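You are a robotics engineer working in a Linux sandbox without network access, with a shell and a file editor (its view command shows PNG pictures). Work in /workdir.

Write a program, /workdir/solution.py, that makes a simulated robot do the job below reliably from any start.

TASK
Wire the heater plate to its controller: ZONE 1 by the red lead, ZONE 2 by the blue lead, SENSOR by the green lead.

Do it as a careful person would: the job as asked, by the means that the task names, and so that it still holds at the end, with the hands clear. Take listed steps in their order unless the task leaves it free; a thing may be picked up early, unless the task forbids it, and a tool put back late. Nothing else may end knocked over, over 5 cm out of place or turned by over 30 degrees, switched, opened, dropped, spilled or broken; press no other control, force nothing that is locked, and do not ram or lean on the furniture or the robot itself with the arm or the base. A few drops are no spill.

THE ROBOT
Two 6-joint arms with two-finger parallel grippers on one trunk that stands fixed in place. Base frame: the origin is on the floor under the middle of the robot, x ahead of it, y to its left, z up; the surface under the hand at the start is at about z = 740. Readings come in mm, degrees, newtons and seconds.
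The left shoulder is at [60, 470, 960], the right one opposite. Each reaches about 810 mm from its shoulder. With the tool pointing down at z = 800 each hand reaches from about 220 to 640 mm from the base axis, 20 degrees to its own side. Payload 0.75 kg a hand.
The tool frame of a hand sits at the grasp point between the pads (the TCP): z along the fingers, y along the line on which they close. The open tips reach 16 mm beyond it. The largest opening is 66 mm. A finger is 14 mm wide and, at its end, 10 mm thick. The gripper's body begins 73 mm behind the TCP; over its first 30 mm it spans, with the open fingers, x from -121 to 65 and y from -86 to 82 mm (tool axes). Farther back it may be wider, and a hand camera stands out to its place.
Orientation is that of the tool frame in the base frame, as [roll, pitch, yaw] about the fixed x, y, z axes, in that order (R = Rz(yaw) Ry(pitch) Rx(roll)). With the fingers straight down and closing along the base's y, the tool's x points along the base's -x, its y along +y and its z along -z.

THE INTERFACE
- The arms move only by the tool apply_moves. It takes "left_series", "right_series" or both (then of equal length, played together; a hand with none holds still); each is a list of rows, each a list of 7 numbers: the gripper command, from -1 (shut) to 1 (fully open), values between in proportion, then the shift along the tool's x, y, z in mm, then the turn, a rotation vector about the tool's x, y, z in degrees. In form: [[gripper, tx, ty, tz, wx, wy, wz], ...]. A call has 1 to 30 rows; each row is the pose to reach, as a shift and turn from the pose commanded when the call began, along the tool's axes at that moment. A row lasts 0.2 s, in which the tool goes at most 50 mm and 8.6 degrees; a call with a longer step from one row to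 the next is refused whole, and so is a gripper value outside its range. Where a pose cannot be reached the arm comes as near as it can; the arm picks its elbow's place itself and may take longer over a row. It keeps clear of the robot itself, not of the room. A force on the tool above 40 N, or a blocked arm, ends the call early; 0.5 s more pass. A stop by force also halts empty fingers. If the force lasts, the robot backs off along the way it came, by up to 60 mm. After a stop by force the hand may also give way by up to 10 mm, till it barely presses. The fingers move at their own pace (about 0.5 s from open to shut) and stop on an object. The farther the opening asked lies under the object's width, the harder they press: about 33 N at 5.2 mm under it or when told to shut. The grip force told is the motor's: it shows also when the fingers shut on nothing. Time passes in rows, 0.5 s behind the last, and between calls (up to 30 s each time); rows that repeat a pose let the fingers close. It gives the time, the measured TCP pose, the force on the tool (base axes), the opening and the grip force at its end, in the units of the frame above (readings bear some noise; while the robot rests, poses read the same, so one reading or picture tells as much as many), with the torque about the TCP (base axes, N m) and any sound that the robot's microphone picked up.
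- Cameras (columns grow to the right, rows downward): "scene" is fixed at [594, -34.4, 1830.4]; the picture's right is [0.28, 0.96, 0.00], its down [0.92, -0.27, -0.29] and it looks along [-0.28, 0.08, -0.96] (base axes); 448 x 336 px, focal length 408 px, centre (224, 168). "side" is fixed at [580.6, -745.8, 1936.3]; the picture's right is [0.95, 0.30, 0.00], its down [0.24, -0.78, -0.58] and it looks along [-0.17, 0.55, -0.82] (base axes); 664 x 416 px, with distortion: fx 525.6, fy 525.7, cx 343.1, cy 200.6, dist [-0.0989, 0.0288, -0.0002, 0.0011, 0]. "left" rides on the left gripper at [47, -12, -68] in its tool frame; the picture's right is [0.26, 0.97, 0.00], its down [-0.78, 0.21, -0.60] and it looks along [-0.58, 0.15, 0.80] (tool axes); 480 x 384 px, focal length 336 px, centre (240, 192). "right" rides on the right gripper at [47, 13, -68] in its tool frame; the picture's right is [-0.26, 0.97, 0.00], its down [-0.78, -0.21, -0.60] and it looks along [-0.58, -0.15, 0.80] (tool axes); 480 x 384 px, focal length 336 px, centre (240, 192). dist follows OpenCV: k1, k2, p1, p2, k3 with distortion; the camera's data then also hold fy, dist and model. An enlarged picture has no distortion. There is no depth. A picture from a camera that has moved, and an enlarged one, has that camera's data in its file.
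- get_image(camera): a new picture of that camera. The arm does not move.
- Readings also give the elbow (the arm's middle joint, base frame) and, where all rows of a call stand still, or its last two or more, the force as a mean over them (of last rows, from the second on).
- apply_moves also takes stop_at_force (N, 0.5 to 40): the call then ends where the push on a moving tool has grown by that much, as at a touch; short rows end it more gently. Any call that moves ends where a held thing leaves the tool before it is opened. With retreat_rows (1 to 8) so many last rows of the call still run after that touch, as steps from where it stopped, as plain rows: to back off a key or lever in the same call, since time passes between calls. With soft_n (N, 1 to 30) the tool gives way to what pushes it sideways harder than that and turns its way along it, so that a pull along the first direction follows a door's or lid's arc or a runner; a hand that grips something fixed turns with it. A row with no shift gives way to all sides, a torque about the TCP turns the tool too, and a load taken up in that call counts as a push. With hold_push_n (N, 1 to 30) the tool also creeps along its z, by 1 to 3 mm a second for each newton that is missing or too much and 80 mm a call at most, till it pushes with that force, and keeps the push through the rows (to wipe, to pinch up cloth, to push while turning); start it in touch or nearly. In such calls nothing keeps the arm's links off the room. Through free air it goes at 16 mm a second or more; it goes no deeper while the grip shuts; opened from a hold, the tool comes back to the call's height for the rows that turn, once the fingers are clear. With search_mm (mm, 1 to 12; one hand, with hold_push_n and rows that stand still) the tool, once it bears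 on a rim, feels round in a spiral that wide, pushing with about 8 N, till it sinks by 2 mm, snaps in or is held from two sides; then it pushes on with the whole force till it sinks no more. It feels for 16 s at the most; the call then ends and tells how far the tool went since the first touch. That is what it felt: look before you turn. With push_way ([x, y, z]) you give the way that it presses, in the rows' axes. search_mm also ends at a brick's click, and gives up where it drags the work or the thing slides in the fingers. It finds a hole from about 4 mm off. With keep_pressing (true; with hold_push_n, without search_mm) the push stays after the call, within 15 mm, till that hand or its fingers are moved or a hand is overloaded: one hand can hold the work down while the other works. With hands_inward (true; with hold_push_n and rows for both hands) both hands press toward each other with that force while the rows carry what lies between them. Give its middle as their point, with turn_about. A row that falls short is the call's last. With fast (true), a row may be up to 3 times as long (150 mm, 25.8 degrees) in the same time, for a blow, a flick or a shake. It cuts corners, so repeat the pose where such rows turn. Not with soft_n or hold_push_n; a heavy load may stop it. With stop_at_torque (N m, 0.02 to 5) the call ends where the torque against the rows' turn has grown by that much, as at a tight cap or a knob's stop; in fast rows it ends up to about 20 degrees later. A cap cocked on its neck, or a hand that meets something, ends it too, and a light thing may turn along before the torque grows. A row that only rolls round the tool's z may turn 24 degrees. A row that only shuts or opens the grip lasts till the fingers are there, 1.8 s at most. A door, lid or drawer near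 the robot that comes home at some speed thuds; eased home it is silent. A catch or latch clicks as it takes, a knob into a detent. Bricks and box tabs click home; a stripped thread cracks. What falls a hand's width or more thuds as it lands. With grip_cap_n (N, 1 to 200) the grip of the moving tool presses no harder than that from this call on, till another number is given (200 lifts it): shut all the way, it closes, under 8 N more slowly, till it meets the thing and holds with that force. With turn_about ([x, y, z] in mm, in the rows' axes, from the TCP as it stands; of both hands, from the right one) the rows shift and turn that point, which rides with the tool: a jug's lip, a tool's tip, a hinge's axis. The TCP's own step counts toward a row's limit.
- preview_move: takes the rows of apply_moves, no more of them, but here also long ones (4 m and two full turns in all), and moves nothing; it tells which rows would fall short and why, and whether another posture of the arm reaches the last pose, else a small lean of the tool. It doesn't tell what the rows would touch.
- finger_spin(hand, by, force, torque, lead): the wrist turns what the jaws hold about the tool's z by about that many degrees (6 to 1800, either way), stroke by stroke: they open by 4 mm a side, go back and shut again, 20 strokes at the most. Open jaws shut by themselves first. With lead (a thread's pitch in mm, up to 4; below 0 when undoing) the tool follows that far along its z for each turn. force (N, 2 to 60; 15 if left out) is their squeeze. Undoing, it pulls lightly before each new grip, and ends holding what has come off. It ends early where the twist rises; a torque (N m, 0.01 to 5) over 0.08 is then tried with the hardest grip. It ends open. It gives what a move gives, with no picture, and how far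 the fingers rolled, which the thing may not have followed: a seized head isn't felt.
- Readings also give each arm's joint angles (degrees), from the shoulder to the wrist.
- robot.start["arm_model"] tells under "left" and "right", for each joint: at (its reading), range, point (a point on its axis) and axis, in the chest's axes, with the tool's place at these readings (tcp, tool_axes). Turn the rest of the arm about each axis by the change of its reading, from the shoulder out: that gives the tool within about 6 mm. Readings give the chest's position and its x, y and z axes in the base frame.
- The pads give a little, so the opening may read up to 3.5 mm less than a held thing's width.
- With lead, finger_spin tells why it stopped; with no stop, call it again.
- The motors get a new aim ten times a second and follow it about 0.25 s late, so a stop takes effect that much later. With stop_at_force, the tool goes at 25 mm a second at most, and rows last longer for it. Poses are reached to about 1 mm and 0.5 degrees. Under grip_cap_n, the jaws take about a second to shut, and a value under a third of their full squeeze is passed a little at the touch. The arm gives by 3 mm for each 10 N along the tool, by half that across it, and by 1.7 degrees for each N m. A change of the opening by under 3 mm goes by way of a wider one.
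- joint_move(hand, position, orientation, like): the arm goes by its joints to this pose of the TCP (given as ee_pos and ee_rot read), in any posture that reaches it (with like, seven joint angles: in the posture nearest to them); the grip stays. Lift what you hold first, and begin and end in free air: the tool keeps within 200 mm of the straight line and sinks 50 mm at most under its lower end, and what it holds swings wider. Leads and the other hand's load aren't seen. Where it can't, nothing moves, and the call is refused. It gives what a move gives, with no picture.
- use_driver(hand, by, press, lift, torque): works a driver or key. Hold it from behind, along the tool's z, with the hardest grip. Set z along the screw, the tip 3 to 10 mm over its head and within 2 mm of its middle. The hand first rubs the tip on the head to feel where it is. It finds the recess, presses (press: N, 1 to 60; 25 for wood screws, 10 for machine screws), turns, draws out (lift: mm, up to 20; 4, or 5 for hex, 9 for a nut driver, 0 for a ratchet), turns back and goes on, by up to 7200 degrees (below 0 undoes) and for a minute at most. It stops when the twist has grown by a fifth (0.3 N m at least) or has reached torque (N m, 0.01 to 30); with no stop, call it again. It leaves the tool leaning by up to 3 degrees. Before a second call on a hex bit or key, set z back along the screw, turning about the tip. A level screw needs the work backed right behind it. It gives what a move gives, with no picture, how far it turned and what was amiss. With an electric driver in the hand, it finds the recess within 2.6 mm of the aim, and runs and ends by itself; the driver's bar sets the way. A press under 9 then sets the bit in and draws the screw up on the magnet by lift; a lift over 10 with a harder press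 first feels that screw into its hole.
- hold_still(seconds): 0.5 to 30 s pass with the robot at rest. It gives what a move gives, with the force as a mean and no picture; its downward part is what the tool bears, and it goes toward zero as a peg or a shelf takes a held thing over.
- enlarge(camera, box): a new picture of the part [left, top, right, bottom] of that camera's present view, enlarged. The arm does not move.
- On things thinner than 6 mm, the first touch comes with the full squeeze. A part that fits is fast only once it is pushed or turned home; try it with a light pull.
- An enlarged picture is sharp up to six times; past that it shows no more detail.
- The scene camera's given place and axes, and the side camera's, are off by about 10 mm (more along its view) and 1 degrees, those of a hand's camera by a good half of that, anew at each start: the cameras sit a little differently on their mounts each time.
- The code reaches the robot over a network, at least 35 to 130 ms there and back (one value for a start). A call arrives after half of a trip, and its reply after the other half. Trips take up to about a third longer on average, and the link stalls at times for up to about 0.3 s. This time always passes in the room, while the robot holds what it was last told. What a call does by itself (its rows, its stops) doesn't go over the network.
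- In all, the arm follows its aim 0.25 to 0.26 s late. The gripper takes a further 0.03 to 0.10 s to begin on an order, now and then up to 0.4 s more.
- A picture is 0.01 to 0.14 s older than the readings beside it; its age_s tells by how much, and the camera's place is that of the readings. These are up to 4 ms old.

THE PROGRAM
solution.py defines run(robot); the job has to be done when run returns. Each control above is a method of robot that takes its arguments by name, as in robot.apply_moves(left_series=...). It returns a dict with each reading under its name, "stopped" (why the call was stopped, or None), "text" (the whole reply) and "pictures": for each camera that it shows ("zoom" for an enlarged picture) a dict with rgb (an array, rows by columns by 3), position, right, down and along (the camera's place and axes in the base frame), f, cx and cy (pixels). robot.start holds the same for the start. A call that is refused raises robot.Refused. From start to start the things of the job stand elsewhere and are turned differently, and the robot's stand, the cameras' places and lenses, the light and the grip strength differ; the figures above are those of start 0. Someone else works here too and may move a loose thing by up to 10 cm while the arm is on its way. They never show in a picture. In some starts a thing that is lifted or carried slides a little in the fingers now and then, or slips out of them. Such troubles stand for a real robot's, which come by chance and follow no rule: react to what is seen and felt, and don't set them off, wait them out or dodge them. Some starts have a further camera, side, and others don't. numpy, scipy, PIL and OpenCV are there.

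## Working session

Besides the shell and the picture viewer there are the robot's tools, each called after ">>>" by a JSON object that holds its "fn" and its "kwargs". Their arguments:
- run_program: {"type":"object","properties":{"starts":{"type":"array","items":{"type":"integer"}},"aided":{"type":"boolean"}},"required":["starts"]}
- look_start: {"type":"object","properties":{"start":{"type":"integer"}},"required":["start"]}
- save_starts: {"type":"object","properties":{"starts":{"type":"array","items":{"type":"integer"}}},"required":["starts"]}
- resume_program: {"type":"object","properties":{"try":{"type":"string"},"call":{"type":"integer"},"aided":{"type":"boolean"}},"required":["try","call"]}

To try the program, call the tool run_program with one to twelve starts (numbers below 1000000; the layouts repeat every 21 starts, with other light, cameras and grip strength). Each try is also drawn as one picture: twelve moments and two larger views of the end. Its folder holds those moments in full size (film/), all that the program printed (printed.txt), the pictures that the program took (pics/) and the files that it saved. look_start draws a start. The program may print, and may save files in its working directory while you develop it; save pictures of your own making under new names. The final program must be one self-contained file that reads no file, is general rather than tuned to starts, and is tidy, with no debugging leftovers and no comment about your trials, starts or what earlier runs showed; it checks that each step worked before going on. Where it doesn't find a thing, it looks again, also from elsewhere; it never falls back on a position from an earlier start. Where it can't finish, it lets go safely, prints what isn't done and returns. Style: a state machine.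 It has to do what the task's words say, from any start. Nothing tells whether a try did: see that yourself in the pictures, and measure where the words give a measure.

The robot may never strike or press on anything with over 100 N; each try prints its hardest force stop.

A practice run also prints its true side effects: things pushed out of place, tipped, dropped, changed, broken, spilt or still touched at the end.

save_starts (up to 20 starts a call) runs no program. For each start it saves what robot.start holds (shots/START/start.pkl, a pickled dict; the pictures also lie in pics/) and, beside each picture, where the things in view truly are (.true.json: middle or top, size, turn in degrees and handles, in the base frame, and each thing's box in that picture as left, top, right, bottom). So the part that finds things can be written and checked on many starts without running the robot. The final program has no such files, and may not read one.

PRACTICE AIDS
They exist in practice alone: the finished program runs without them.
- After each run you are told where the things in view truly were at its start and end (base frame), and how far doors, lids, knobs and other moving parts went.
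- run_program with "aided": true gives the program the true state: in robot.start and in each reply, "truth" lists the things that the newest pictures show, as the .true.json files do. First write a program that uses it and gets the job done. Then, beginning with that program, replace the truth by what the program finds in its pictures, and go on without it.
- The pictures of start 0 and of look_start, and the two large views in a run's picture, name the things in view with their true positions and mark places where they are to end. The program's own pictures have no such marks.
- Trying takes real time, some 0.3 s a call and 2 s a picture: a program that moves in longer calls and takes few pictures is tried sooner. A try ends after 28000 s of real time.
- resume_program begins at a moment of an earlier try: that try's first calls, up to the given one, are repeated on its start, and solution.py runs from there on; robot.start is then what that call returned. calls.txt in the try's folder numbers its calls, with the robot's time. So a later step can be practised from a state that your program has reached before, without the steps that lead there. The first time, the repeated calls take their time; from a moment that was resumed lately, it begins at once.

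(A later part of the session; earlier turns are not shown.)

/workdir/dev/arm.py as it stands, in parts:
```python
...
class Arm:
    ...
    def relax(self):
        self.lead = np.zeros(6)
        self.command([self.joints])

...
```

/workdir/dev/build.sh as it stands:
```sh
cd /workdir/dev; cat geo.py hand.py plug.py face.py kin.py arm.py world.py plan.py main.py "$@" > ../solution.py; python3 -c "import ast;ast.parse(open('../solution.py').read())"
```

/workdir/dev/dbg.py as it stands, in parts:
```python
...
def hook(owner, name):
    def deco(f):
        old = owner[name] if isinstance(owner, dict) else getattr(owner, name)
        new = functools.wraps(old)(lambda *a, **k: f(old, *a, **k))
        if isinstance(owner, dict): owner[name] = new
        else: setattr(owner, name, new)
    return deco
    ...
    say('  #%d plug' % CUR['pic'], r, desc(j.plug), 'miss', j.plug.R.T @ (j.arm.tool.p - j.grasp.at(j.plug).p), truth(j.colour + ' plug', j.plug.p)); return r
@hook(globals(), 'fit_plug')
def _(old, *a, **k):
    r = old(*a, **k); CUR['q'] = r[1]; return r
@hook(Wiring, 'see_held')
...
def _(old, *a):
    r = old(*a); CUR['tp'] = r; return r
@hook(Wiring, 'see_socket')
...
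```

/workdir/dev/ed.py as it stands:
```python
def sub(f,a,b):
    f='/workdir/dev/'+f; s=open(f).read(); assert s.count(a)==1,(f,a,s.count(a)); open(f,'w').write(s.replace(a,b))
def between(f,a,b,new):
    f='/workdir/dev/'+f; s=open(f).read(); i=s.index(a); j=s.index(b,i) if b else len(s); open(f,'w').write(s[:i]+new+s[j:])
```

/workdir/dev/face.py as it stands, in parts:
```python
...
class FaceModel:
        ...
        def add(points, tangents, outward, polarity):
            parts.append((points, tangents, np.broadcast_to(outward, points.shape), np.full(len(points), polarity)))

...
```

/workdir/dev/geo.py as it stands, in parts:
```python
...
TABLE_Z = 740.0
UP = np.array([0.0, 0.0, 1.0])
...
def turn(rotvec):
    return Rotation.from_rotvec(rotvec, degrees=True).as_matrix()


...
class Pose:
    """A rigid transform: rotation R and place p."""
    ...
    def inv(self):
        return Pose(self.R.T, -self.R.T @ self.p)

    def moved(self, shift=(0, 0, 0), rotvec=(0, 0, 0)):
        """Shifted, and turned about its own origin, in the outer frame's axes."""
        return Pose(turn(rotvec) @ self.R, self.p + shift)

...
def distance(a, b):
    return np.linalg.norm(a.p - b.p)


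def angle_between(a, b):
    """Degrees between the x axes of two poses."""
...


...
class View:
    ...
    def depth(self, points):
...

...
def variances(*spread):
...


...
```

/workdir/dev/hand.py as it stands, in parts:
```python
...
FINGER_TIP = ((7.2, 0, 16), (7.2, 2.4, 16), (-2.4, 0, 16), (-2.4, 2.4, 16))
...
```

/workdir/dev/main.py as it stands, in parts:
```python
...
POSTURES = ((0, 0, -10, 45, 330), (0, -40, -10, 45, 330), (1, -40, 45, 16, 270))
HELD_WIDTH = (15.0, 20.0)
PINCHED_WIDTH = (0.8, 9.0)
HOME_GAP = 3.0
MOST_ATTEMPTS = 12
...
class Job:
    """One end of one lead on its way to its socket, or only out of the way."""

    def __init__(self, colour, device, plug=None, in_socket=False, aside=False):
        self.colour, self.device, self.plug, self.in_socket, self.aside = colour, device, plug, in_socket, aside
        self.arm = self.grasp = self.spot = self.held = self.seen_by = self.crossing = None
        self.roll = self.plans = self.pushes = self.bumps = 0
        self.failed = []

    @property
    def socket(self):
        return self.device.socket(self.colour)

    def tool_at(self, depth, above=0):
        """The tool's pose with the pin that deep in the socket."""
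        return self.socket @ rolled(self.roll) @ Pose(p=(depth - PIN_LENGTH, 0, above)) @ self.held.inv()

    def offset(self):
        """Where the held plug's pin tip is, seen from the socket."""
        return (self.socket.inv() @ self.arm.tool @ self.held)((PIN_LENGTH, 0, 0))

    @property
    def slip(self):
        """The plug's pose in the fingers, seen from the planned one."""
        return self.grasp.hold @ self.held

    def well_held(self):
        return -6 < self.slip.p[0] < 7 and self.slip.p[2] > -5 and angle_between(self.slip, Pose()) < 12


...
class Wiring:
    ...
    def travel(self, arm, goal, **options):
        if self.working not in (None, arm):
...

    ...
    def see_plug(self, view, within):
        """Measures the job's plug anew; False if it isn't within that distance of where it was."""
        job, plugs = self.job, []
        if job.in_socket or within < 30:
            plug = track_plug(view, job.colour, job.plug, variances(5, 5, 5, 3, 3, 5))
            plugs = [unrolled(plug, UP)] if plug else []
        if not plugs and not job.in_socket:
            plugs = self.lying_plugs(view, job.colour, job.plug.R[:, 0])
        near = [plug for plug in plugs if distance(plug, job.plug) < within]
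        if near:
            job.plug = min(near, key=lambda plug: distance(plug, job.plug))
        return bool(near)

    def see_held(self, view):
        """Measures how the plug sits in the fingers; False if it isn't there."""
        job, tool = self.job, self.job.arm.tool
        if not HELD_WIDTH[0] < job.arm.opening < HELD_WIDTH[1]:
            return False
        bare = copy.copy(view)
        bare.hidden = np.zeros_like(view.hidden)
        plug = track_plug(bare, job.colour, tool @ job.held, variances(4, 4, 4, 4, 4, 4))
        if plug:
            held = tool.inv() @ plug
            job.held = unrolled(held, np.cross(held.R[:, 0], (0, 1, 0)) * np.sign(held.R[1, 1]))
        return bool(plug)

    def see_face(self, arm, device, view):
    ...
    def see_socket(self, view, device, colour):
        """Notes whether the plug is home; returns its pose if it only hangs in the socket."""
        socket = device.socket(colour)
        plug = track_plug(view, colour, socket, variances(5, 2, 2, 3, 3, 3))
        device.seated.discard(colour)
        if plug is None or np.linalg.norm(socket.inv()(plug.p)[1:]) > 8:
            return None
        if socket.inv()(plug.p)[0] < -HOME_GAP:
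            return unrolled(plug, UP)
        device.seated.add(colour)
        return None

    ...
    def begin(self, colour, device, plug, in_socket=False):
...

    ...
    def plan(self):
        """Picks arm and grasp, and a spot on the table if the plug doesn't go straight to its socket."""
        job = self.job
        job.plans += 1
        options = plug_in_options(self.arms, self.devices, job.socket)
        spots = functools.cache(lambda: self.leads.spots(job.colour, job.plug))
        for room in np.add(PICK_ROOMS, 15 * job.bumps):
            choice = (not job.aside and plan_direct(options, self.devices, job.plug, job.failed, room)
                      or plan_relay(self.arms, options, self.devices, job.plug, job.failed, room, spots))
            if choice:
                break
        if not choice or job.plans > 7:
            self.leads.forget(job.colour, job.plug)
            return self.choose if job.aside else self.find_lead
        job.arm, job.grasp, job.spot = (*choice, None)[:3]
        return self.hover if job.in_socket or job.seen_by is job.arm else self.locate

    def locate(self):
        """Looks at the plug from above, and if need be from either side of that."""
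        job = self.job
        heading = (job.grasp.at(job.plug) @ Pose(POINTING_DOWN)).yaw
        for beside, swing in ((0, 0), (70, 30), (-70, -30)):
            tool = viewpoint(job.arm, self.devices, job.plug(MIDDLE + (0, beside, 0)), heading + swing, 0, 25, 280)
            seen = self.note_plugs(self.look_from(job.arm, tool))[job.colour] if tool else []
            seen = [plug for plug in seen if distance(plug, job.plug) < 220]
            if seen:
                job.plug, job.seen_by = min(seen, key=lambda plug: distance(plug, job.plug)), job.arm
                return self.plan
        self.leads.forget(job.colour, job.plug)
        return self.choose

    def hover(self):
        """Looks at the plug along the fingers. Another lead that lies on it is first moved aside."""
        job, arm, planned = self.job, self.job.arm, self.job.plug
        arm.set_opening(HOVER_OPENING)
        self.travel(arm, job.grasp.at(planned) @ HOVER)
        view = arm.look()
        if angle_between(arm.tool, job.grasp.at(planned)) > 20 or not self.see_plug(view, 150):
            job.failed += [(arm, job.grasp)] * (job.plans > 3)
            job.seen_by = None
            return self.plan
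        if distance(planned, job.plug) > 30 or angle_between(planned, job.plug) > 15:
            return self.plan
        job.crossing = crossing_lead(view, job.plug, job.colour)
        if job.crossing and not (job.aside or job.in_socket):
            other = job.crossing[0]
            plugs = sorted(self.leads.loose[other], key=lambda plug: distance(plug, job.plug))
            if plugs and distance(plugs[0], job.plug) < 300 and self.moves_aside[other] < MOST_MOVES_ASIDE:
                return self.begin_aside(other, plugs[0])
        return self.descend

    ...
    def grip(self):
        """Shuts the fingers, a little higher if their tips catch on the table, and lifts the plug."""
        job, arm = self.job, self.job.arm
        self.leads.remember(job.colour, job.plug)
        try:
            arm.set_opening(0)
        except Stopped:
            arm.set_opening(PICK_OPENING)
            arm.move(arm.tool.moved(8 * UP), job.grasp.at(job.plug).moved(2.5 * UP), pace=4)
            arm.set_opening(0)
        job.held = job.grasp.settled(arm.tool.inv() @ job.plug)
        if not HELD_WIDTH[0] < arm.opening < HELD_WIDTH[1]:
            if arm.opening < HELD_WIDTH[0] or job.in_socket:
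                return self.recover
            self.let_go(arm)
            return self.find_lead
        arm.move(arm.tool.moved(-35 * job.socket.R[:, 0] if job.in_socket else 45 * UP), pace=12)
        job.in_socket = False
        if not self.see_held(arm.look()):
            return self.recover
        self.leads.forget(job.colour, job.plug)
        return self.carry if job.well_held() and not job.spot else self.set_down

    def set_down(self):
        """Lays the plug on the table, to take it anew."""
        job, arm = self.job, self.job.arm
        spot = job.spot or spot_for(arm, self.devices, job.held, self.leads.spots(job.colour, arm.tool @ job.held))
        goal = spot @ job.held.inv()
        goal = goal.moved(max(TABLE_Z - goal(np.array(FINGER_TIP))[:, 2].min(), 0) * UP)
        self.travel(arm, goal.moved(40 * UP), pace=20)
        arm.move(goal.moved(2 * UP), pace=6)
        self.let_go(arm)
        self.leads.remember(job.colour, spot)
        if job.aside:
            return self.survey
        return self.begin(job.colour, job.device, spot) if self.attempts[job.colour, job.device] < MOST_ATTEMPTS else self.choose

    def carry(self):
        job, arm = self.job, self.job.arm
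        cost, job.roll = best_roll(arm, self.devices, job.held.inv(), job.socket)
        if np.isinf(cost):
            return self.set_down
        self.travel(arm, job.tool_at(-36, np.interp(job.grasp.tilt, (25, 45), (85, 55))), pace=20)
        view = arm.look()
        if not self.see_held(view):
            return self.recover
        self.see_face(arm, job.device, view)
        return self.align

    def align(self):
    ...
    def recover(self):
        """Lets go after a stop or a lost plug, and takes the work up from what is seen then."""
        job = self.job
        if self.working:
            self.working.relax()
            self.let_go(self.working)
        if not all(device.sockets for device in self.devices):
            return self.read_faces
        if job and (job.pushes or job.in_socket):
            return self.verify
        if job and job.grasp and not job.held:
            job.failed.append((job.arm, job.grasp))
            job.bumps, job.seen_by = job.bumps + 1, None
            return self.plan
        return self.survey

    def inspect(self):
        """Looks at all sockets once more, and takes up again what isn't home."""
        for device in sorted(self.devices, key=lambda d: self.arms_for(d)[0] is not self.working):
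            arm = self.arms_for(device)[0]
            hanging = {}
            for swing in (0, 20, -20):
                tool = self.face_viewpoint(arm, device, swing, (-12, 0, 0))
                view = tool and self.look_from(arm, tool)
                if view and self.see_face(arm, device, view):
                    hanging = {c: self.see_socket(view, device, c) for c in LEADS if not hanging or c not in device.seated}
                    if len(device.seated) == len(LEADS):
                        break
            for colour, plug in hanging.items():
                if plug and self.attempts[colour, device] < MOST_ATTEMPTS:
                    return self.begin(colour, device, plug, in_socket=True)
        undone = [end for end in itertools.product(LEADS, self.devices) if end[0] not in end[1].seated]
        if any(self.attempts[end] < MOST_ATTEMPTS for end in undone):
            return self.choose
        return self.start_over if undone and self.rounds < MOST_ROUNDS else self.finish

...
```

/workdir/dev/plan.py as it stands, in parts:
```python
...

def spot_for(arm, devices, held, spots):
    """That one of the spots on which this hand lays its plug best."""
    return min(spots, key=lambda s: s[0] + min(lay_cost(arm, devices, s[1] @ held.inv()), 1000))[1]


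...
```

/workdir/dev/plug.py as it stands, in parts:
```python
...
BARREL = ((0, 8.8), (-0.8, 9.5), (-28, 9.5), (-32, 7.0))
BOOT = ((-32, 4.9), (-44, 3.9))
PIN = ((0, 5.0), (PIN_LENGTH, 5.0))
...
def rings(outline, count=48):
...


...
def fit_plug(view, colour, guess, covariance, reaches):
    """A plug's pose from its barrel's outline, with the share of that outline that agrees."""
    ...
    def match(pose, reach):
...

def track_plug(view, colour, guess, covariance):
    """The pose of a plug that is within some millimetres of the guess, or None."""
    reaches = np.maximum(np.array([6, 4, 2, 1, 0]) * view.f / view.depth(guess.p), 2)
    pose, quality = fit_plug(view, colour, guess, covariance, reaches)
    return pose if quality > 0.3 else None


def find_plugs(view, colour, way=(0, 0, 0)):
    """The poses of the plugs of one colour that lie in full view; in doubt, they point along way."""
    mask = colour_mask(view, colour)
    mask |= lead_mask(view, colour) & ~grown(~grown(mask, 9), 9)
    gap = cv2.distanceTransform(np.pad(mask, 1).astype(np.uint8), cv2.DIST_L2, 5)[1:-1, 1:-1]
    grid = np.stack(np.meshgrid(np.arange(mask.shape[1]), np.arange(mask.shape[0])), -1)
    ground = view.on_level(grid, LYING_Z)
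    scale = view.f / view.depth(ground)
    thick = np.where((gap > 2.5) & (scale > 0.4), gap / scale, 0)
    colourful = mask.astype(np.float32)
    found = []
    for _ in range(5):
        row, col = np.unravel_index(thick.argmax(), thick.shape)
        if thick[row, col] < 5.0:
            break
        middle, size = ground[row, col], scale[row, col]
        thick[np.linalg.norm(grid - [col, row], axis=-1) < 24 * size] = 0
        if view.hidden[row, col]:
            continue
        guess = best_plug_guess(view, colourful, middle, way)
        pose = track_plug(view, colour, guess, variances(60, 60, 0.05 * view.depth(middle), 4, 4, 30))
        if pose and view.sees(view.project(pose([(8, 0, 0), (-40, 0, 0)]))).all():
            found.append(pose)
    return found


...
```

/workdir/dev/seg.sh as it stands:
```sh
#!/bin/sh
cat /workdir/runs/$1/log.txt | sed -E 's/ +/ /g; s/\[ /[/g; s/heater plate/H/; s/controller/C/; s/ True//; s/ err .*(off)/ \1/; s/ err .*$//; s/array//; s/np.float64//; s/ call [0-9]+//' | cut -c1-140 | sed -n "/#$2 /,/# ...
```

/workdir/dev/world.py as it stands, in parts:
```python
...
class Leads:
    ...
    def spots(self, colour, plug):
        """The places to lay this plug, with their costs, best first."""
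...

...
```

```bash
cd /workdir/dev; python3 - <<'E'
from ed import *
between('plug.py','def track_plug','def find_plugs','''def track_plug(view, colour, guesses, covariance):
    """The pose of a plug that is within some millimetres of one of the guesses, or None."""
    reaches = np.maximum(np.array([6, 4, 2, 1, 0]) * view.f / view.depth(guesses[0].p), 2)
    pose, quality = max((fit_plug(view, colour, guess, covariance, reaches) for guess in guesses), key=lambda fit: fit[1])
    return pose if quality > 0.3 else None


''')
sub('plug.py','track_plug(view, colour, guess, variances','track_plug(view, colour, [guess], variances')
sub('main.py','track_plug(view, job.colour, job.plug, var','track_plug(view, job.colour, [job.plug], var')
sub('main.py','track_plug(view, colour, socket, var','track_plug(view, colour, [socket], var')
sub('main.py','''        if not HELD_WIDTH[0] < job.arm.opening < HELD_WIDTH[1]:
            return False
''','''        if not job.gripped:
            return False
''')
sub('main.py','''        plug = track_plug(bare, job.colour, tool @ job.held, variances(4, 4, 4, 4, 4, 4))
''','''        plug = track_plug(bare, job.colour, [tool @ swivel @ job.held for swivel in SWIVELS], variances(4, 4, 4, 4, 4, 4))
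''')
sub('main.py','''        if not HELD_WIDTH[0] < arm.opening < HELD_WIDTH[1]:
            if''','''        if not job.gripped:
            if''')
sub('main.py','''    @property
    def slip(self):''','''    @property
    def gripped(self):
        return self.held is not None and HELD_WIDTH[0] < self.arm.opening < HELD_WIDTH[1]

    @property
    def slip(self):''')
sub('main.py','''HELD_WIDTH = (15.0, 20.0)
''','''# Ways in which a plug may have swivelled between the fingertips.
SWIVELS = [Pose(turn([0, pitch, 0]), (0, 0, 9)) @ Pose(p=(0, 0, -9)) for pitch in (0, -22, 22, -45, 45)]
HELD_WIDTH = (15.0, 20.0)
''')
sub('main.py','''        self.failed = []
''','''        self.failed, self.laying = [], False
''')
between('main.py','''        spot = job.spot or spot_for''','''        self.travel(arm, goal.moved(40''','''        job.laying = True
        hold = job.held.inv() if angle_between(job.slip, Pose()) < 15 else job.grasp.hold
        spot = job.spot or spot_for(arm, self.devices, hold, self.leads.spots(job.colour, arm.tool @ job.held))
        goal = spot @ hold
        lowest = goal(np.r_[FINGER_TIP, job.held(rings(BARREL + BOOT + PIN))])[:, 2].min()
        goal = goal.moved(max(TABLE_Z - lowest, 0) * UP)
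''')
sub('plan.py','def spot_for(arm, devices, held, spots)','def spot_for(arm, devices, hold, spots)')
sub('plan.py','s[1] @ held.inv())','s[1] @ hold)')
sub('main.py','''        """Lets go after a stop or a lost plug, and takes the work up from what is seen then."""
        job = self.job
        if self.working:
            self.working.relax()
''','''        """After a stop or a slip: lays down what is still held, lets go, and goes on from what is seen then."""
        job = self.job
        if self.working:
            self.working.relax()
            if job and job.gripped and not (job.pushes or job.in_socket or job.laying):
                job.spot = None
                return self.set_down
''')
sub('dbg.py','''@hook(globals(), 'fit_plug')
def _(old, *a, **k):
    r = old(*a, **k); CUR['q'] = r[1]; return r''','''@hook(globals(), 'fit_plug')
def _(old, *a, **k):
    r = old(*a, **k); CUR['q'] = max(r[1], CUR['q']); return r''')
sub('dbg.py','''    r = old(*a); CUR['tp'] = r''','''    CUR['q'] = 0; r = old(*a); CUR['tp'] = r''')
E
sh build.sh dbg.py; ./seg.sh 023_start5 52 70 | cut -c1-150;  ./seg.sh 023_start26 103 104 | cut -c1-150
```

```text
 #52 held 17.5 [0.3 -0.4 -0.1] [-0. -1. 0.8] q0.62 T[400. -261. 793.] y-53 t1
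SET_DOWN 247s
 #53 loose {'b': [(409, -175, -52)], 'g': [(275, -192, -71)]}
HOVER 261s right [22 0 0 0] (([410., -120.]), -28)
 #54 plug [403.5 -168.1 742.3] y-52.7 t0.1 miss [-67.4 -0.1 91. ] T[399. -165. 749.] y-52 t0
 #55 plug [401.7 -165. 747.2] y-52.6 t0.1 miss [-6.7 0.8 35.2] T[399. -165. 749.] y-52 t0
 #56 plug [400.8 -164.7 747.1] y-52.2 t0.8 miss [1. 0.4 12.7] T[399. -165. 749.] y-52 t0
 #57 plug [401. -164.6 748.2] y-52.5 t0.3 miss [-0.7 1.1 -1.5] T[399. -165. 749.] y-52 t0
 width 17.9
 #58 held 17.9 [1.8 -0.7 0.7] [0. 0.1 0.3] q0.69 T[399. -163. 794.] y-52 t0
SET_DOWN 274s
 #59 loose {'b': [(406, -174, -47)]}
 #60 loose {'b': [(402, -172, -47)], 'g': [(275, -191, -71)]}
 #61 loose {'b': [(405, -173, -47)], 'g': [(277, -193, -71)]}
 #62 loose {'b': [(402, -171, -47)], 'g': [(276, -191, -71)]}
 #63 loose {'b': [(406, -173, -47)], 'g': [(277, -193, -70)]}
 #64 loose {'b': [(402, -171, -47)], 'g': [(275, -191, -71)]}
 #65 loose {'b': [(407, -174, -47)], 'g': [(278, -194, -70)]}
FIND_LEAD 337s
PINCH 354s
 haul blue right [28 0 0 0] [382.2 -148.1 749.5] y130.7 t0.0 [-23.1 46.8 10.4] opening 65.7 tool [278.8 -118.7 1089.3]
 pinched 4.2 [-9.0, -7.7, 6.6] [364.4, -123.8, 758.3] time_s: 385.3 | left_ee_pos: [297.2, 373.4, 996.7] | left_ee_rot: [-176.7, -1.7, -176.
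DRAW 387s
 haul blue right [28 0 0 0] [382.2 -148.1 749.5] y130.7 t0.0 [-23.1 46.8 10.4] opening 4.2 tool [358.8 -121.3 785.8]
SURVEY 394s
 #72 loose {'b': [(368, -165, -52)], 'g': [(279, -191, -72)]}
 #73 loose {'b': [(367, -164, -53), (367, -164, -53)], 'g': [(279, -190, -72)]}
 #74 loose {}
 #75 loose {'b': [(372, 407, 73)], 'g': [(339, 382, 69)]}
 #76 loose {'b': [(372, -166, -52)]}
HOVER 419s left [40 0 0 0] None
 #77 plug [368. -160.6 747.3] y-52.3 t0.4 miss [-91.5 -1.3 65.1] T[359. -155. 749.] y-53 t0
 #78 plug [363.5 -154.5 749. ] y-52.4 t1.2 miss [-8.6 0.9 29.4] T[359. -155. 749.] y-53 t0
 #79 plug [363.7 -154.2 750.9] y-52.3 t1.1 miss [1.4 0.2 11.8] T[359. -155. 749.] y-53 t0
 #80 plug [362.8 -154.2 751.3] y-52.2 t0.8 miss [1.2 -1.4 0.2] T[359. -155. 749.] y-53 t0
 width 17.6
 #81 held 17.6 [-1.7 0.5 -0.4] [-0. 0.2 -0.3] q0.60 T[357. -153. 792.] y-53 t0
CARRY 431s
 #82 held 17.6 [-3.2 0.3 0.2] [-0. 0.3 -0.4] q0.62 T[563. 64. 843.] y-29 t-1
 #82 face 117/139 [592.1 -16.5 784.5] -29.2
ALIGN 436s 0 D518 [40. 42.9 73.3 -13.3 25.4 26.7]
 #83 held 17.6 [-3.3 0.3 0.2] [-0. 0.2 -0.3] q0.62 T[579. 57. 785.] y-29 t0
 #83 face 64/67 [592.1 -16.5 784.5] -29.1 off [-19.5 -0. 0.6]
 #84 held 17.6 [-3.3 0.3 0.3] [-0. 0.2 -0.2] q0.63 T[592. 50. 784.] y-30 t-1
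 #84 face 72/75 [592.2 -16.6 784.5] -29.2 off [-5. -0.7 -0.8]
 #85 held 17.6 [-3.7 0.2 0.4] [-0. 0.3 -0.2] q0.63 T[593. 52. 785.] y-29 t-1
 #85 face 68/72 [592.2 -16.6 784.5] -29.2 off [-5.2 1.7 0.4]
 #86 held 17.6 [-3.2 0.3 0.3] [-0. 0.2 -0.3] q0.61 T[592. 50. 784.] y-29 t0
 #86 face 71/74 [592.2 -16.6 784.5] -29.2 off [-5. -0.2 -0.2]
PUSH 446s
 off [1.9 0.7 0.2] F [-20.5 3. 4.9] 17.6 T[598. 47. 785.] y-29 t0
 off [5.6 0.3 0.9] F [-25.2 3.9 5.4] 17.6 T[601. 45. 785.] y-29 t-1
 off [7.4 0.3 0.2] F [-30.4 5. 9.4] 17.6 T[602. 44. 785.] y-29 t-1
 heard snap 
 off [10.2 0.8 -0.1] F [-29.1 5.2 6.5] 17.6 T[605. 43. 785.] y-29 t-1
 off [10.2 0.7 -0.1] F [9.4 -1.5 1.9] 17.6 T[605. 43. 785.] y-29 t-1
 #87 face 83/88 [592.2 -16.6 784.5] -29.2
 #87 socket blue [-1.7 -0.1 0.4] q0.44 T[605. 43. 785.] y-29 t-1
 #88 loose {'b': [(376, 405, 61)], 'g': [(335, 381, 70)]}
HOVER 459s left [28 0 0 0] None
 #89 plug [371.7 399.6 740.4] y61.8 t0.3 miss [-75.1 -3.1 86.8] T[370. 389. 749.] y61 t0
 #90 plug [370.3 395. 746.2] y61.5 t0.6 miss [-7. 0.6 29.3] T[370. 389. 749.] y61 t0
 #91 plug [370.2 394.6 747. ] y61.5 t0.4 miss [0.8 0.4 12.2] T[370. 389. 749.] y61 t0
 #92 plug [369.7 394.5 747.3] y61.4 t0.1 miss [1. -1.3 -0.5] T[370. 389. 749.] y61 t0
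 width 16.8
 #93 held 16.8 [-1.3 0.1 0.6] [-0. 0. -1.4] q0.66 T[370. 389. 795.] y60 t0
CARRY 472s
 #94 held 16.8 [-1.4 0.2 0.8] [0. -0.4 -0.9] q0.71 T[497. 241. 860.] y20 t-1
 #94 face 93/112 [560.8 269.6 784.5] 19.6
ALIGN 475s 0 D444 [35.9 25.3 97. -30.4 47. 80.4]
 #95 held 16.8 [-1.2 0.2 0.7] [0. -0.4 -1.1] q0.66 T[514. 249. 785.] y20 t-1
 #95 face 40/41 [560.9 269.6 784.5] 19.6 off [-18.9 0.8 -0.3]
 #96 held 16.8 [-1.1 0.3 0.7] [0. -0.5 -0.9] q0.69 T[527. 253. 785.] y20 t-1
 #96 face 46/53 [561.1 269.5 784.5] 19.5 off [-5.2 -0.4 -0.2]
PUSH 481s
 off [1.3 -0.1 -0.8] F [-9.2 9.9 3.4] 17.0 T[534. 255. 785.] y20 t0
 off [4.1 0.2 -1. ] F [-7.9 6.3 4.8] 16.9 T[536. 256. 785.] y20 t0
 off [5.3 -0.1 -0.4] F [-10.3 9.6 5.1] 16.9 T[537. 256. 785.] y20 t0
 off [6.7 0.2 -0.3] F [-15.1 12. 4.6] 16.9 T[538. 257. 785.] y20 t0
 off [7.4 -0.2 -0.7] F [-18.7 13.1 4.8] 16.9 T[539. 257. 785.] y20 t0
 off [7.5 0.1 -1.3] F [-18.4 7.6 3.2] 16.9 T[539. 257. 785.] y20 t0
 off [8.1 -0.3 -0.6] F [-18.3 6.1 2.5] 16.9 T[540. 257. 785.] y20 t0
 heard snap 
 off [11. 0.5 -0.4] F [-17.2 4.5 -0.3] 16.9 T[542. 258. 785.] y20 t0
 off [11. 0.5 -0.4] F [-2.3 3. -0.4] 16.9 T[542. 258. 785.] y20 t0
 #97 face 95/101 [561.1 269.5 784.5] 19.5
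 #97 socket blue [-0.9 0. -0.1] q0.80 T[542. 259. 785.] y20 t0
SURVEY 491s
 #98 loose {}
 #99 loose {'g': [(341, 377, 78)]}
 #100 loose {'g': [(278, -202, -74)]}
 #101 loose {'g': [(278, -202, -73)]}
 #102 loose {'g': [(278, -200, -73)]}
HOVER 514s right [28 -16 0 0] None
 #103 plug [273.1 -194.8 741.1] y-74.1 t1.0 miss [-74. 23.1 87.7] T[273. -190. 749.] y-74 t0
 #104 plug [273.5 -191. 746.4] y-73.9 t0.3 miss [-8. 3.9 27.8] T[273. -190. 749.] y-74 t0
 #105 plug [273.9 -190. 747.1] y-74.0 t0.1 miss [0.3 -0.2 14.9] T[273. -190. 749.] y-74 t0
 #106 plug [273.8 -190.8 747.1] y-73.8 t0.3 miss [-1. 0.1 0.3] T[273. -190. 749.] y-74 t0
 width 16.8
 #107 held 16.8 [2.3 -0.6 0.3] [0. -0.4 -0.2] q0.64 T[273. -192. 792.] y270 t1
CARRY 526s
 #108 held 16.8 [1.2 -0.5 1. ] [0. -0.6 -0.4] q0.70 T[510. -29. 849.] y-30 t-1
 #108 face 141/147 [592.5 -16.5 784.5] -29.2
ALIGN 531s 35 D508 [51.3 40.7 78.8 -46.2 30.5 125. ]
 #109 held 16.8 [1.4 -0.5 1.1] [0. -0.9 -0.4] q0.74 T[547. 7. 781.] y-29 t0
 #109 face 90/92 [592.1 -16.8 784.5] -29.3 off [-22.8 2.4 -3.3]
 #110 held 16.8 [0.8 -0.3 1.4] [0. -0.8 -0.2] q0.74 T[562. -3. 788.] y-29 t-1
 #110 face 91/95 [592.3 -16.7 784.5] -29.3 off [-5.3 0.9 3.2]
 #111 held 16.8 [1. -0.4 1.3] [0. -0.9 -0.2] q0.73 T[561. -5. 783.] y-29 t0
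 #111 face 84/89 [592.2 -16.8 784.5] -29.3 off [-4.8 -1.1 -1.8]
 #112 held 16.8 [1. -0.4 1.3] [0. -0.9 -0.2] q0.73 T[562. -3. 783.] y-30 t-1
 #112 face 92/96 [592.3 -16.9 784.5] -29.3 off [-5.1 0.7 -1.2]
 #113 held 16.8 [0.9 -0.3 1.3] [0. -0.8 -0.2] q0.71 T[562. -4. 785.] y-29 t0
 #113 face 89/94 [592.3 -16.8 784.5] -29.3 off [-4.8 0. 0.2]
PUSH 543s
 off [0.7 0.4 0.9] F [-6.3 -23.7 6.3] 16.8 T[567. -6. 785.] y-29 t0
 off [2.8 -0.1 -0.6] F [-7.3 -15.2 6.9] 16.8 T[568. -8. 785.] y-29 t0
 off [4.7 -0.1 0.3] F [-9. -18.9 5.6] 16.8 T[570. -8. 785.] y-29 t-1
 off [5.5 0.4 0.7] F [-11.6 -27.5 7.5] 16.8 T[571. -9. 785.] y-29 t-1
 off [6.2 0.1 0.1] F [-12. -10.1 7.2] 16.8 T[572. -9. 785.] y-30 t-1
 off [7.4 -0. 0.3] F [-14.2 -11. 7.5] 16.8 T[572. -9. 785.] y-30 t-1
 heard snap 
 off [11.6 -0.2 0.5] F [-16.4 -17.1 5.8] 16.8 T[576. -12. 785.] y-29 t0
 off [11.2 0.4 0.9] F [0.4 8.4 -2.1] 16.8 T[576. -12. 785.] y-29 t0
 #114 face 114/120 [592.4 -16.7 784.5] -29.3
 #114 socket green [-0.5 -0.1 0.8] q0.81 T[576. -12. 785.] y-29 t0
 #115 loose {'g': [(343, 373, 72)]}
HOVER 561s left [28 0 0 0] None
 #116 plug [340.1 363.1 744.2] y72.7 t0.6 miss [-73.2 0.2 84.1] T[339. 355. 749.] y72 t0
 #117 plug [338.7 360.6 747.8] y72.5 t0.6 miss [-9.5 -2. 33. ] T[339. 355. 749.] y72 t0
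 #118 plug [338.8 359.9 748.5] y72.6 t0.3 miss [0.7 0.3 12.3] T[339. 355. 749.] y72 t0
 #119 plug [339.4 359.7 749.3] y72.7 t0.1 miss [0.3 -0.9 -1.5] T[339. 355. 749.] y72 t0
 width 17.1
 #120 held 16.8 [-0.2 0.5 1.5] [0. 0.3 0.2] q0.68 T[340. 354. 795.] y73 t0
CARRY 573s
 #121 held 16.8 [-0.8 0.4 1.8] [0. 0.2 0.3] q0.77 T[510. 203. 854.] y19 t-1
 #121 face 50/66 [561.2 269.4 784.5] 19.5
ALIGN 577s -14 D438 [35.7 25.7 98.9 -27.9 32.7 84.1]
 #122 held 16.8 [-0.6 0.4 1.8] [0. 0.2 0.3] q0.84 T[535. 192. 785.] y20 t-1
 #122 face 29/29 [561.2 269.4 784.5] 19.5 off [-19.1 1.1 -0.2]
 #123 held 16.8 [-0.8 0.4 1.8] [0. 0.2 0.3] q0.77 T[549. 196. 784.] y19 t-1
 #123 face 35/39 [561.3 269.3 784.5] 19.5 off [-5.4 -0.1 -0.3]
PUSH 583s
 off [1.3 -0.6 1. ] F [-9. 10.4 3.7] 16.8 T[554. 197. 785.] y19 t0
 off [2.8 -0.8 0.5] F [-12.5 12.5 5.7] 16.8 T[556. 198. 785.] y19 t0
 off [4.7 -0. 0.2] F [-9.1 6.5 5.4] 16.8 T[558. 199. 785.] y19 t0
 off [5.4 -0.6 0.3] F [-15.9 13.6 5.8] 16.8 T[559. 199. 785.] y19 t0
 off [6.1 -0.6 0.7] F [-18.6 12.1 5.5] 16.8 T[559. 199. 785.] y19 t0
 off [6.7 -0.7 0.5] F [-21.2 11.2 6.3] 16.8 T[560. 199. 785.] y19 t0
 off [9. -0.5 0.4] F [-18.4 6.4 3.2] 16.8 T[562. 200. 785.] y19 t0
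 heard snap 
 off [11.4 -0.3 0.2] F [-21.9 8.9 4. ] 16.8 T[564. 201. 785.] y18 t0
 off [11.3 -0.6 1. ] F [1.8 -3.3 0.9] 16.8 T[564. 201. 785.] y19 t0
 #124 face 82/84 [561.3 269.3 784.5] 19.5
 #124 socket green [0. -0.1 -0. ] q0.89 T[564. 201. 785.] y19 t0
INSPECT 593s
 #125 face 107/110 [561.3 269.2 784.5] 19.5
 #125 socket red [0.3 0.9 -0.4] q0.74 T[523. 318. 785.] y19 t0
 #125 socket blue [-0.6 0.1 -0.3] q0.82 T[542. 259. 785.] y19 t0
 #125 socket green [1.5 -0.4 -1. ] q0.85 T[564. 201. 785.] y19 t0
 #126 face 117/133 [592.5 -16.9 784.5] -29.3
 #126 socket red [-0.7 0. 0.7] q0.84 T[545. -65. 785.] y-29 t1
 #126 socket blue [-0.3 0.6 0.2] q0.81 T[605. 43. 785.] y-28 t0
 #126 socket green [-0.8 -0.3 0.9] q0.84 T[576. -12. 785.] y-29 t0
FINISH 604s
 #103 loose {'g': [(242, 395, 97)]}
FIND_LEAD 466s
PINCH 482s
 haul green left [28 0 0 0] [259. 318.4 749.5] y114.9 t0.0 [73.5 7.4 10.4] opening 66.0 tool [300.2 380.8 998. ]
 pinched 4.0 [-2.6, 1.5, 7.9] [256.7, 319.4, 758.9] time_s: 522.2 | left_ee_pos: [256.7, 319.4, 758.9] | left_ee_rot: [179.7, 28.4, -56.9] |
DRAW 524s
 haul green left [28 0 0 0] [259. 318.4 749.5] y114.9 t0.0 [73.5 7.4 10.4] opening 4.0 tool [260.5 319. 788.7]
SURVEY 531s
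 #110 loose {'g': [(303, 404, 88)]}
 #111 loose {'g': [(303, 406, 88)]}
 #112 loose {}
 #113 loose {}
 #114 loose {'g': [(305, 405, 88)]}
HOVER 556s left [28 0 0 0] None
 #115 plug [303.3 399.4 743.1] y88.1 t0.1 miss [-78.2 -3.3 84.4] T[306. 389. 750.] y88 t-2
 #116 plug [303.5 393. 747.7] y88.2 t-1.6 miss [-7.5 0.8 31.4] T[306. 389. 750.] y88 t-2
 #117 plug [303.7 393. 748.5] y88.3 t-1.9 miss [-1. -1.1 11.8] T[306. 389. 750.] y88 t-2
 #118 plug [303.6 393.1 748.8] y88.2 t-2.2 miss [1. 0.2 0.1] T[306. 389. 750.] y88 t-2
 width 17.7
 #119 held 17.7 [-0.8 0.6 0. ] [0. 0.2 0.1] q0.65 T[304. 391. 795.] y89 t-2
CARRY 568s
 #120 held 17.3 [-1.6 0.3 0.7] [-0. -0.2 0. ] q0.75 T[510. 200. 858.] y19 t-1
 #120 face 72/85 [561.7 268. 784.4] 19.2
ALIGN 573s -14 D442 [35.4 25.6 98.1 -26.2 33. 82.2]
 #121 held 17.3 [-1.7 0.4 0.7] [-0. -0.2 0.2] q0.85 T[535. 190. 783.] y20 t-1
 #121 face 34/34 [561.8 267.9 784.4] 19.2 off [-19.3 -0.6 -1.3]
 #122 held 17.3 [-2. 0.3 0.9] [-0. -0.1 0. ] q0.83 T[548. 195. 785.] y20 t-1
 #122 face 39/41 [562. 267.9 784.4] 19.2 off [-5.4 0. 0.3]
PUSH 578s
 off [1.9 -0.2 0.9] F [-9.5 11.4 3.6] 17.3 T[555. 197. 785.] y20 t-1
 off [3.2 0.6 -0. ] F [-13.8 14.1 5.7] 17.5 T[556. 198. 785.] y20 t-1
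 off [5.4 0.5 0.7] F [-14.2 13.3 6.3] 17.5 T[558. 198. 785.] y20 t-1
 off [6.4 -0.2 0.7] F [-19.5 15.6 9.2] 17.5 T[559. 199. 785.] y20 t-1
 off [7. 0.1 0.1] F [-20.9 13.6 8.8] 17.5 T[560. 199. 785.] y20 t-1
 heard snap 
 off [10.4 0.5 0.1] F [-15.2 7.3 6.4] 17.5 T[563. 200. 785.] y20 t-1
 off [10.7 0.7 0.3] F [3.9 -6.5 0.3] 17.5 T[563. 200. 785.] y20 t-1
 #123 face 74/79 [562.1 267.8 784.4] 19.2
 #123 socket green [-0.9 0.1 0.7] q0.82 T[563. 201. 785.] y18 t-1
INSPECT 586s
 #124 face 89/94 [561.8 267.9 784.4] 19.2
 #124 socket red [1.3 0.6 0.4] q0.85 T[523. 318. 785.] y19 t0
 #124 socket blue [-1.2 0. 1.3] q0.84 T[543. 259. 785.] y19 t0
 #124 socket green [0.1 -0.2 0.1] q0.84 T[563. 201. 785.] y18 t-1
 #125 face 132/143 [592.2 -18.6 784.5] -29.7
 #125 socket red [0.8 0.2 -0.1] q0.83 T[545. -65. 785.] y-29 t0
 #125 socket blue [-0.5 -0.1 0.6] q0.83 T[606. 42. 785.] y-28 t0
 #125 socket green [-0.4 0. 0.6] q0.82 T[576. -12. 785.] y-29 t0
FINISH 597s
```

```bash
cd /workdir/dev; python3 - <<'E'
from ed import *
sub('main.py','self.arm = self.grasp = self.spot = self.held = self.seen_by = self.crossing = None','self.arm = self.grasp = self.spot = self.held = self.crossing = None')
sub('main.py','self.failed, self.laying = [], False','self.failed, self.seen_by, self.laying = [], set(), False')
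sub('main.py','job.seen_by is job.arm','job.arm in job.seen_by')
sub('main.py','''                job.plug, job.seen_by = min(seen, key=lambda plug: distance(plug, job.plug)), job.arm
''','''                job.plug = min(seen, key=lambda plug: distance(plug, job.plug))
                job.seen_by.add(job.arm)
''')
sub('main.py','''(job.plans > 3)
            job.seen_by = None''','''(job.plans > 3)
            job.seen_by.clear()''')
sub('main.py','''                job.seen_by = None
                self.let_go''','''                job.seen_by.clear()
                self.let_go''')
sub('main.py','''            job.bumps, job.seen_by = job.bumps + 1, None
''','''            job.seen_by.clear()
            job.bumps += 1
''')
E
grep -n seen_by main.py; sh build.sh dbg.py
cat > mv.py <<'E'
from tl import *
import os
for r in sorted(glob.glob(f'/workdir/runs/{sys.argv[1]}*')):
    try: L=pickle.load(open(r+'/log.pkl','rb'))
    except Exception: continue
    last={};out=[];states=set()
    for k,h,d in L:
        states.add(d['state'])
        if k!='pic' or not d['truth']: continue
        now={}
        for t in d['truth']: now.setdefault(t['name'],[]).append(np.array(t['centre']))
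        for n,v in now.items():
            if n in last and 'lead' not in n and len(v)==len(last[n]):
                m=max(min(np.linalg.norm(a-b) for b in last[n]) for a in v)
                if m>(12 if 'plug' in n else 3) and ('heat' in n or not states&{'grip','set_down','carry','align','push','draw','pinch','release','recover'}): out.append((d['n'],d['state'],n,round(m)))
        last=now; states=set()
    if out: print(os.path.basename(r),out)
E
python3 mv.py '0[12]'
```

```text
27:        self.failed, self.seen_by, self.laying = [], set(), False
302:        return self.hover if job.in_socket or job.arm in job.seen_by else self.locate
314:                job.seen_by.add(job.arm)
327:            job.seen_by.clear()
351:                job.seen_by.clear()
526:            job.seen_by.clear()Traceback (most recent call last):
  File "/workdir/dev/mv.py", line 7, in <module>
    for k,h,d in L:
        ^^^^^
ValueError: too many values to unpack (expected 3)
```

```bash
cd /workdir/dev; python3 mv.py '01[5-9]'; python3 mv.py '02'
```

```text
018_start19 [(130, 'descend', 'green plug', 12)]
018_start4 [(86, 'descend', 'red plug', 15), (87, 'descend', 'red plug', 14), (88, 'descend', 'red plug', 19)]
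020_start3 [(120, 'descend', 'blue plug', 17), (120, 'descend', 'green plug', 16)]
```

```bash
cd /workdir/dev; python3 - <<'E'
import glob,re,collections
C=collections.Counter()
for f in sorted(glob.glob('/workdir/runs/019*/log.txt')+glob.glob('/workdir/runs/02*/log.txt')):
    st=''
    for l in open(f):
        if re.match('[A-Z_]+ ',l): st=l.split()[0]
        m=re.match(r' +#(\d+) face (\w+) (\d+)/(\d+)',l)
        if m:
            C[st,m.group(2)]+=1
            if m.group(2)=='False' and st!='ALIGN': print(f.split('/')[-2],st,m.group(1),m.group(3),m.group(4))
print(sorted(C.items()))
E
```

```text
019_start22 INSPECT 111 78 171
019_start36 INSPECT 130 42 229
019_start38 INSPECT 103 29 263
020_start22 INSPECT 185 37 184
020_start3 CARRY 65 43 88
020_start3 CARRY 287 77 213
[(('ALIGN', 'False'), 10), (('ALIGN', 'True'), 764), (('CARRY', 'False'), 2), (('CARRY', 'True'), 257), (('INSPECT', 'False'), 4), (('INSPECT', 'True'), 113), (('MEASURE_JOINTS', 'True'), 167), (('READ_FACES', 'True'), 88), (('VERIFY', 'True'), 255)]
```

```bash
cd /workdir/dev; grep -E "#(65|287) face" ../runs/020_start3/log.txt | cut -c1-100; grep -E "#(111|112) face" ../runs/019_start22/log.txt | cut -c1-90; grep -E "#(130|131) face" ../runs/019_start36/log.txt | cut -c1-90; grep -E "#(103|104) face" ../runs/019_start38/log.txt | cut -c1-90; grep -E "#(185|186) face" ../runs/020_start22/log.txt | cut -c1-90
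```

```text
  #65 face False 43/88 [531.6 282.3 784.5] 20.7 err [-0.4 -0.4  9.7] [-1.4 -3.3  1. ]
  #287 face False 77/213 [552.1 -55.5 784.5] 12.8 err [-1.4  2.  -3.9] [2.  4.6 5.1]
  #111 face False 78/171 [563.9 130.  784.5] -5.5 err [-4.3  1.  -3. ] [ 3.3  2.9 -8.2]
  #111 face True 127/151 [554.  126.3 784.4] -6.4 err [-5.   1.7  7.4] [ 4.   0.  -8.8]
  #112 face True 121/132 [ 590.1 -201.1  784.5] -14.0 err [0.3 1.  5.3] [ 1.9 -1.8 -0.6]
  #130 face False 42/229 [594.6 -83.4 784.5] -4.0 err [-9.4  0.7 -7.6] [ 3.8  0.7 -5.8]
  #131 face True 131/140 [594.6 -83.4 784.5] -4.0 err [-3.9  1.4  0.8] [ 2.7 -0.7 -6.3]
  #103 face False 29/263 [500.7 -95.3 784.5] -2.2 err [ -1.4 -14.4   1.2] [ 1.9 -3.5 -0.9]
  #104 face True 125/129 [500.9 -94.2 784.5] -1.6 err [-3.5 -6.   6.3] [-0.5 -3.4 -2.3]
  #185 face False 37/184 [563.5 128.8 784.5] -5.8 err [-6.3  1.9 -3.1] [ 3.7  2.9 -7.6]
  #185 face True 126/152 [552.3 124.6 784.4] -6.8 err [-6.9  2.6  7.6] [ 4.5 -0.  -8.3]
  #186 face True 172/183 [ 591.  -201.1  784.5] -13.6 err [0.7 0.4 4.7] [ 1.7 -1.8 -0.9]
```

```bash
cd /workdir/dev; python3 - <<'E'
from ed import *
sub('main.py','self.failed, self.seen_by, self.laying = [], set(), False','''self.failed, self.seen_by = [], set()
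        self.laying = self.troubled = False''')
sub('main.py','''        self.see_face(arm, job.device, view)
        return self.align
''','''        job.troubled = not self.see_face(arm, job.device, view)
        return self.set_down if job.troubled else self.align
''')
sub('main.py','''                job.spot = None
                return self.set_down
''','''                job.spot, job.troubled = None, True
                return self.set_down
''')
between('main.py','''        if job.aside:
            return self.survey
        return self.begin(job.colour, job.device, spot)''','''    def carry''','''        if job.troubled:
            return self.inspect
        if job.aside or self.attempts[job.colour, job.device] >= MOST_ATTEMPTS:
            return self.survey
        return self.begin(job.colour, job.device, spot)

''')
sub('main.py','''        """Looks at all sockets once more, and takes up again what isn't home."""
''','''        """Looks at all sockets once more, and takes up again what isn't home."""
        self.job = None
''')
E
sh build.sh dbg.py
```

```text
(no output)
```

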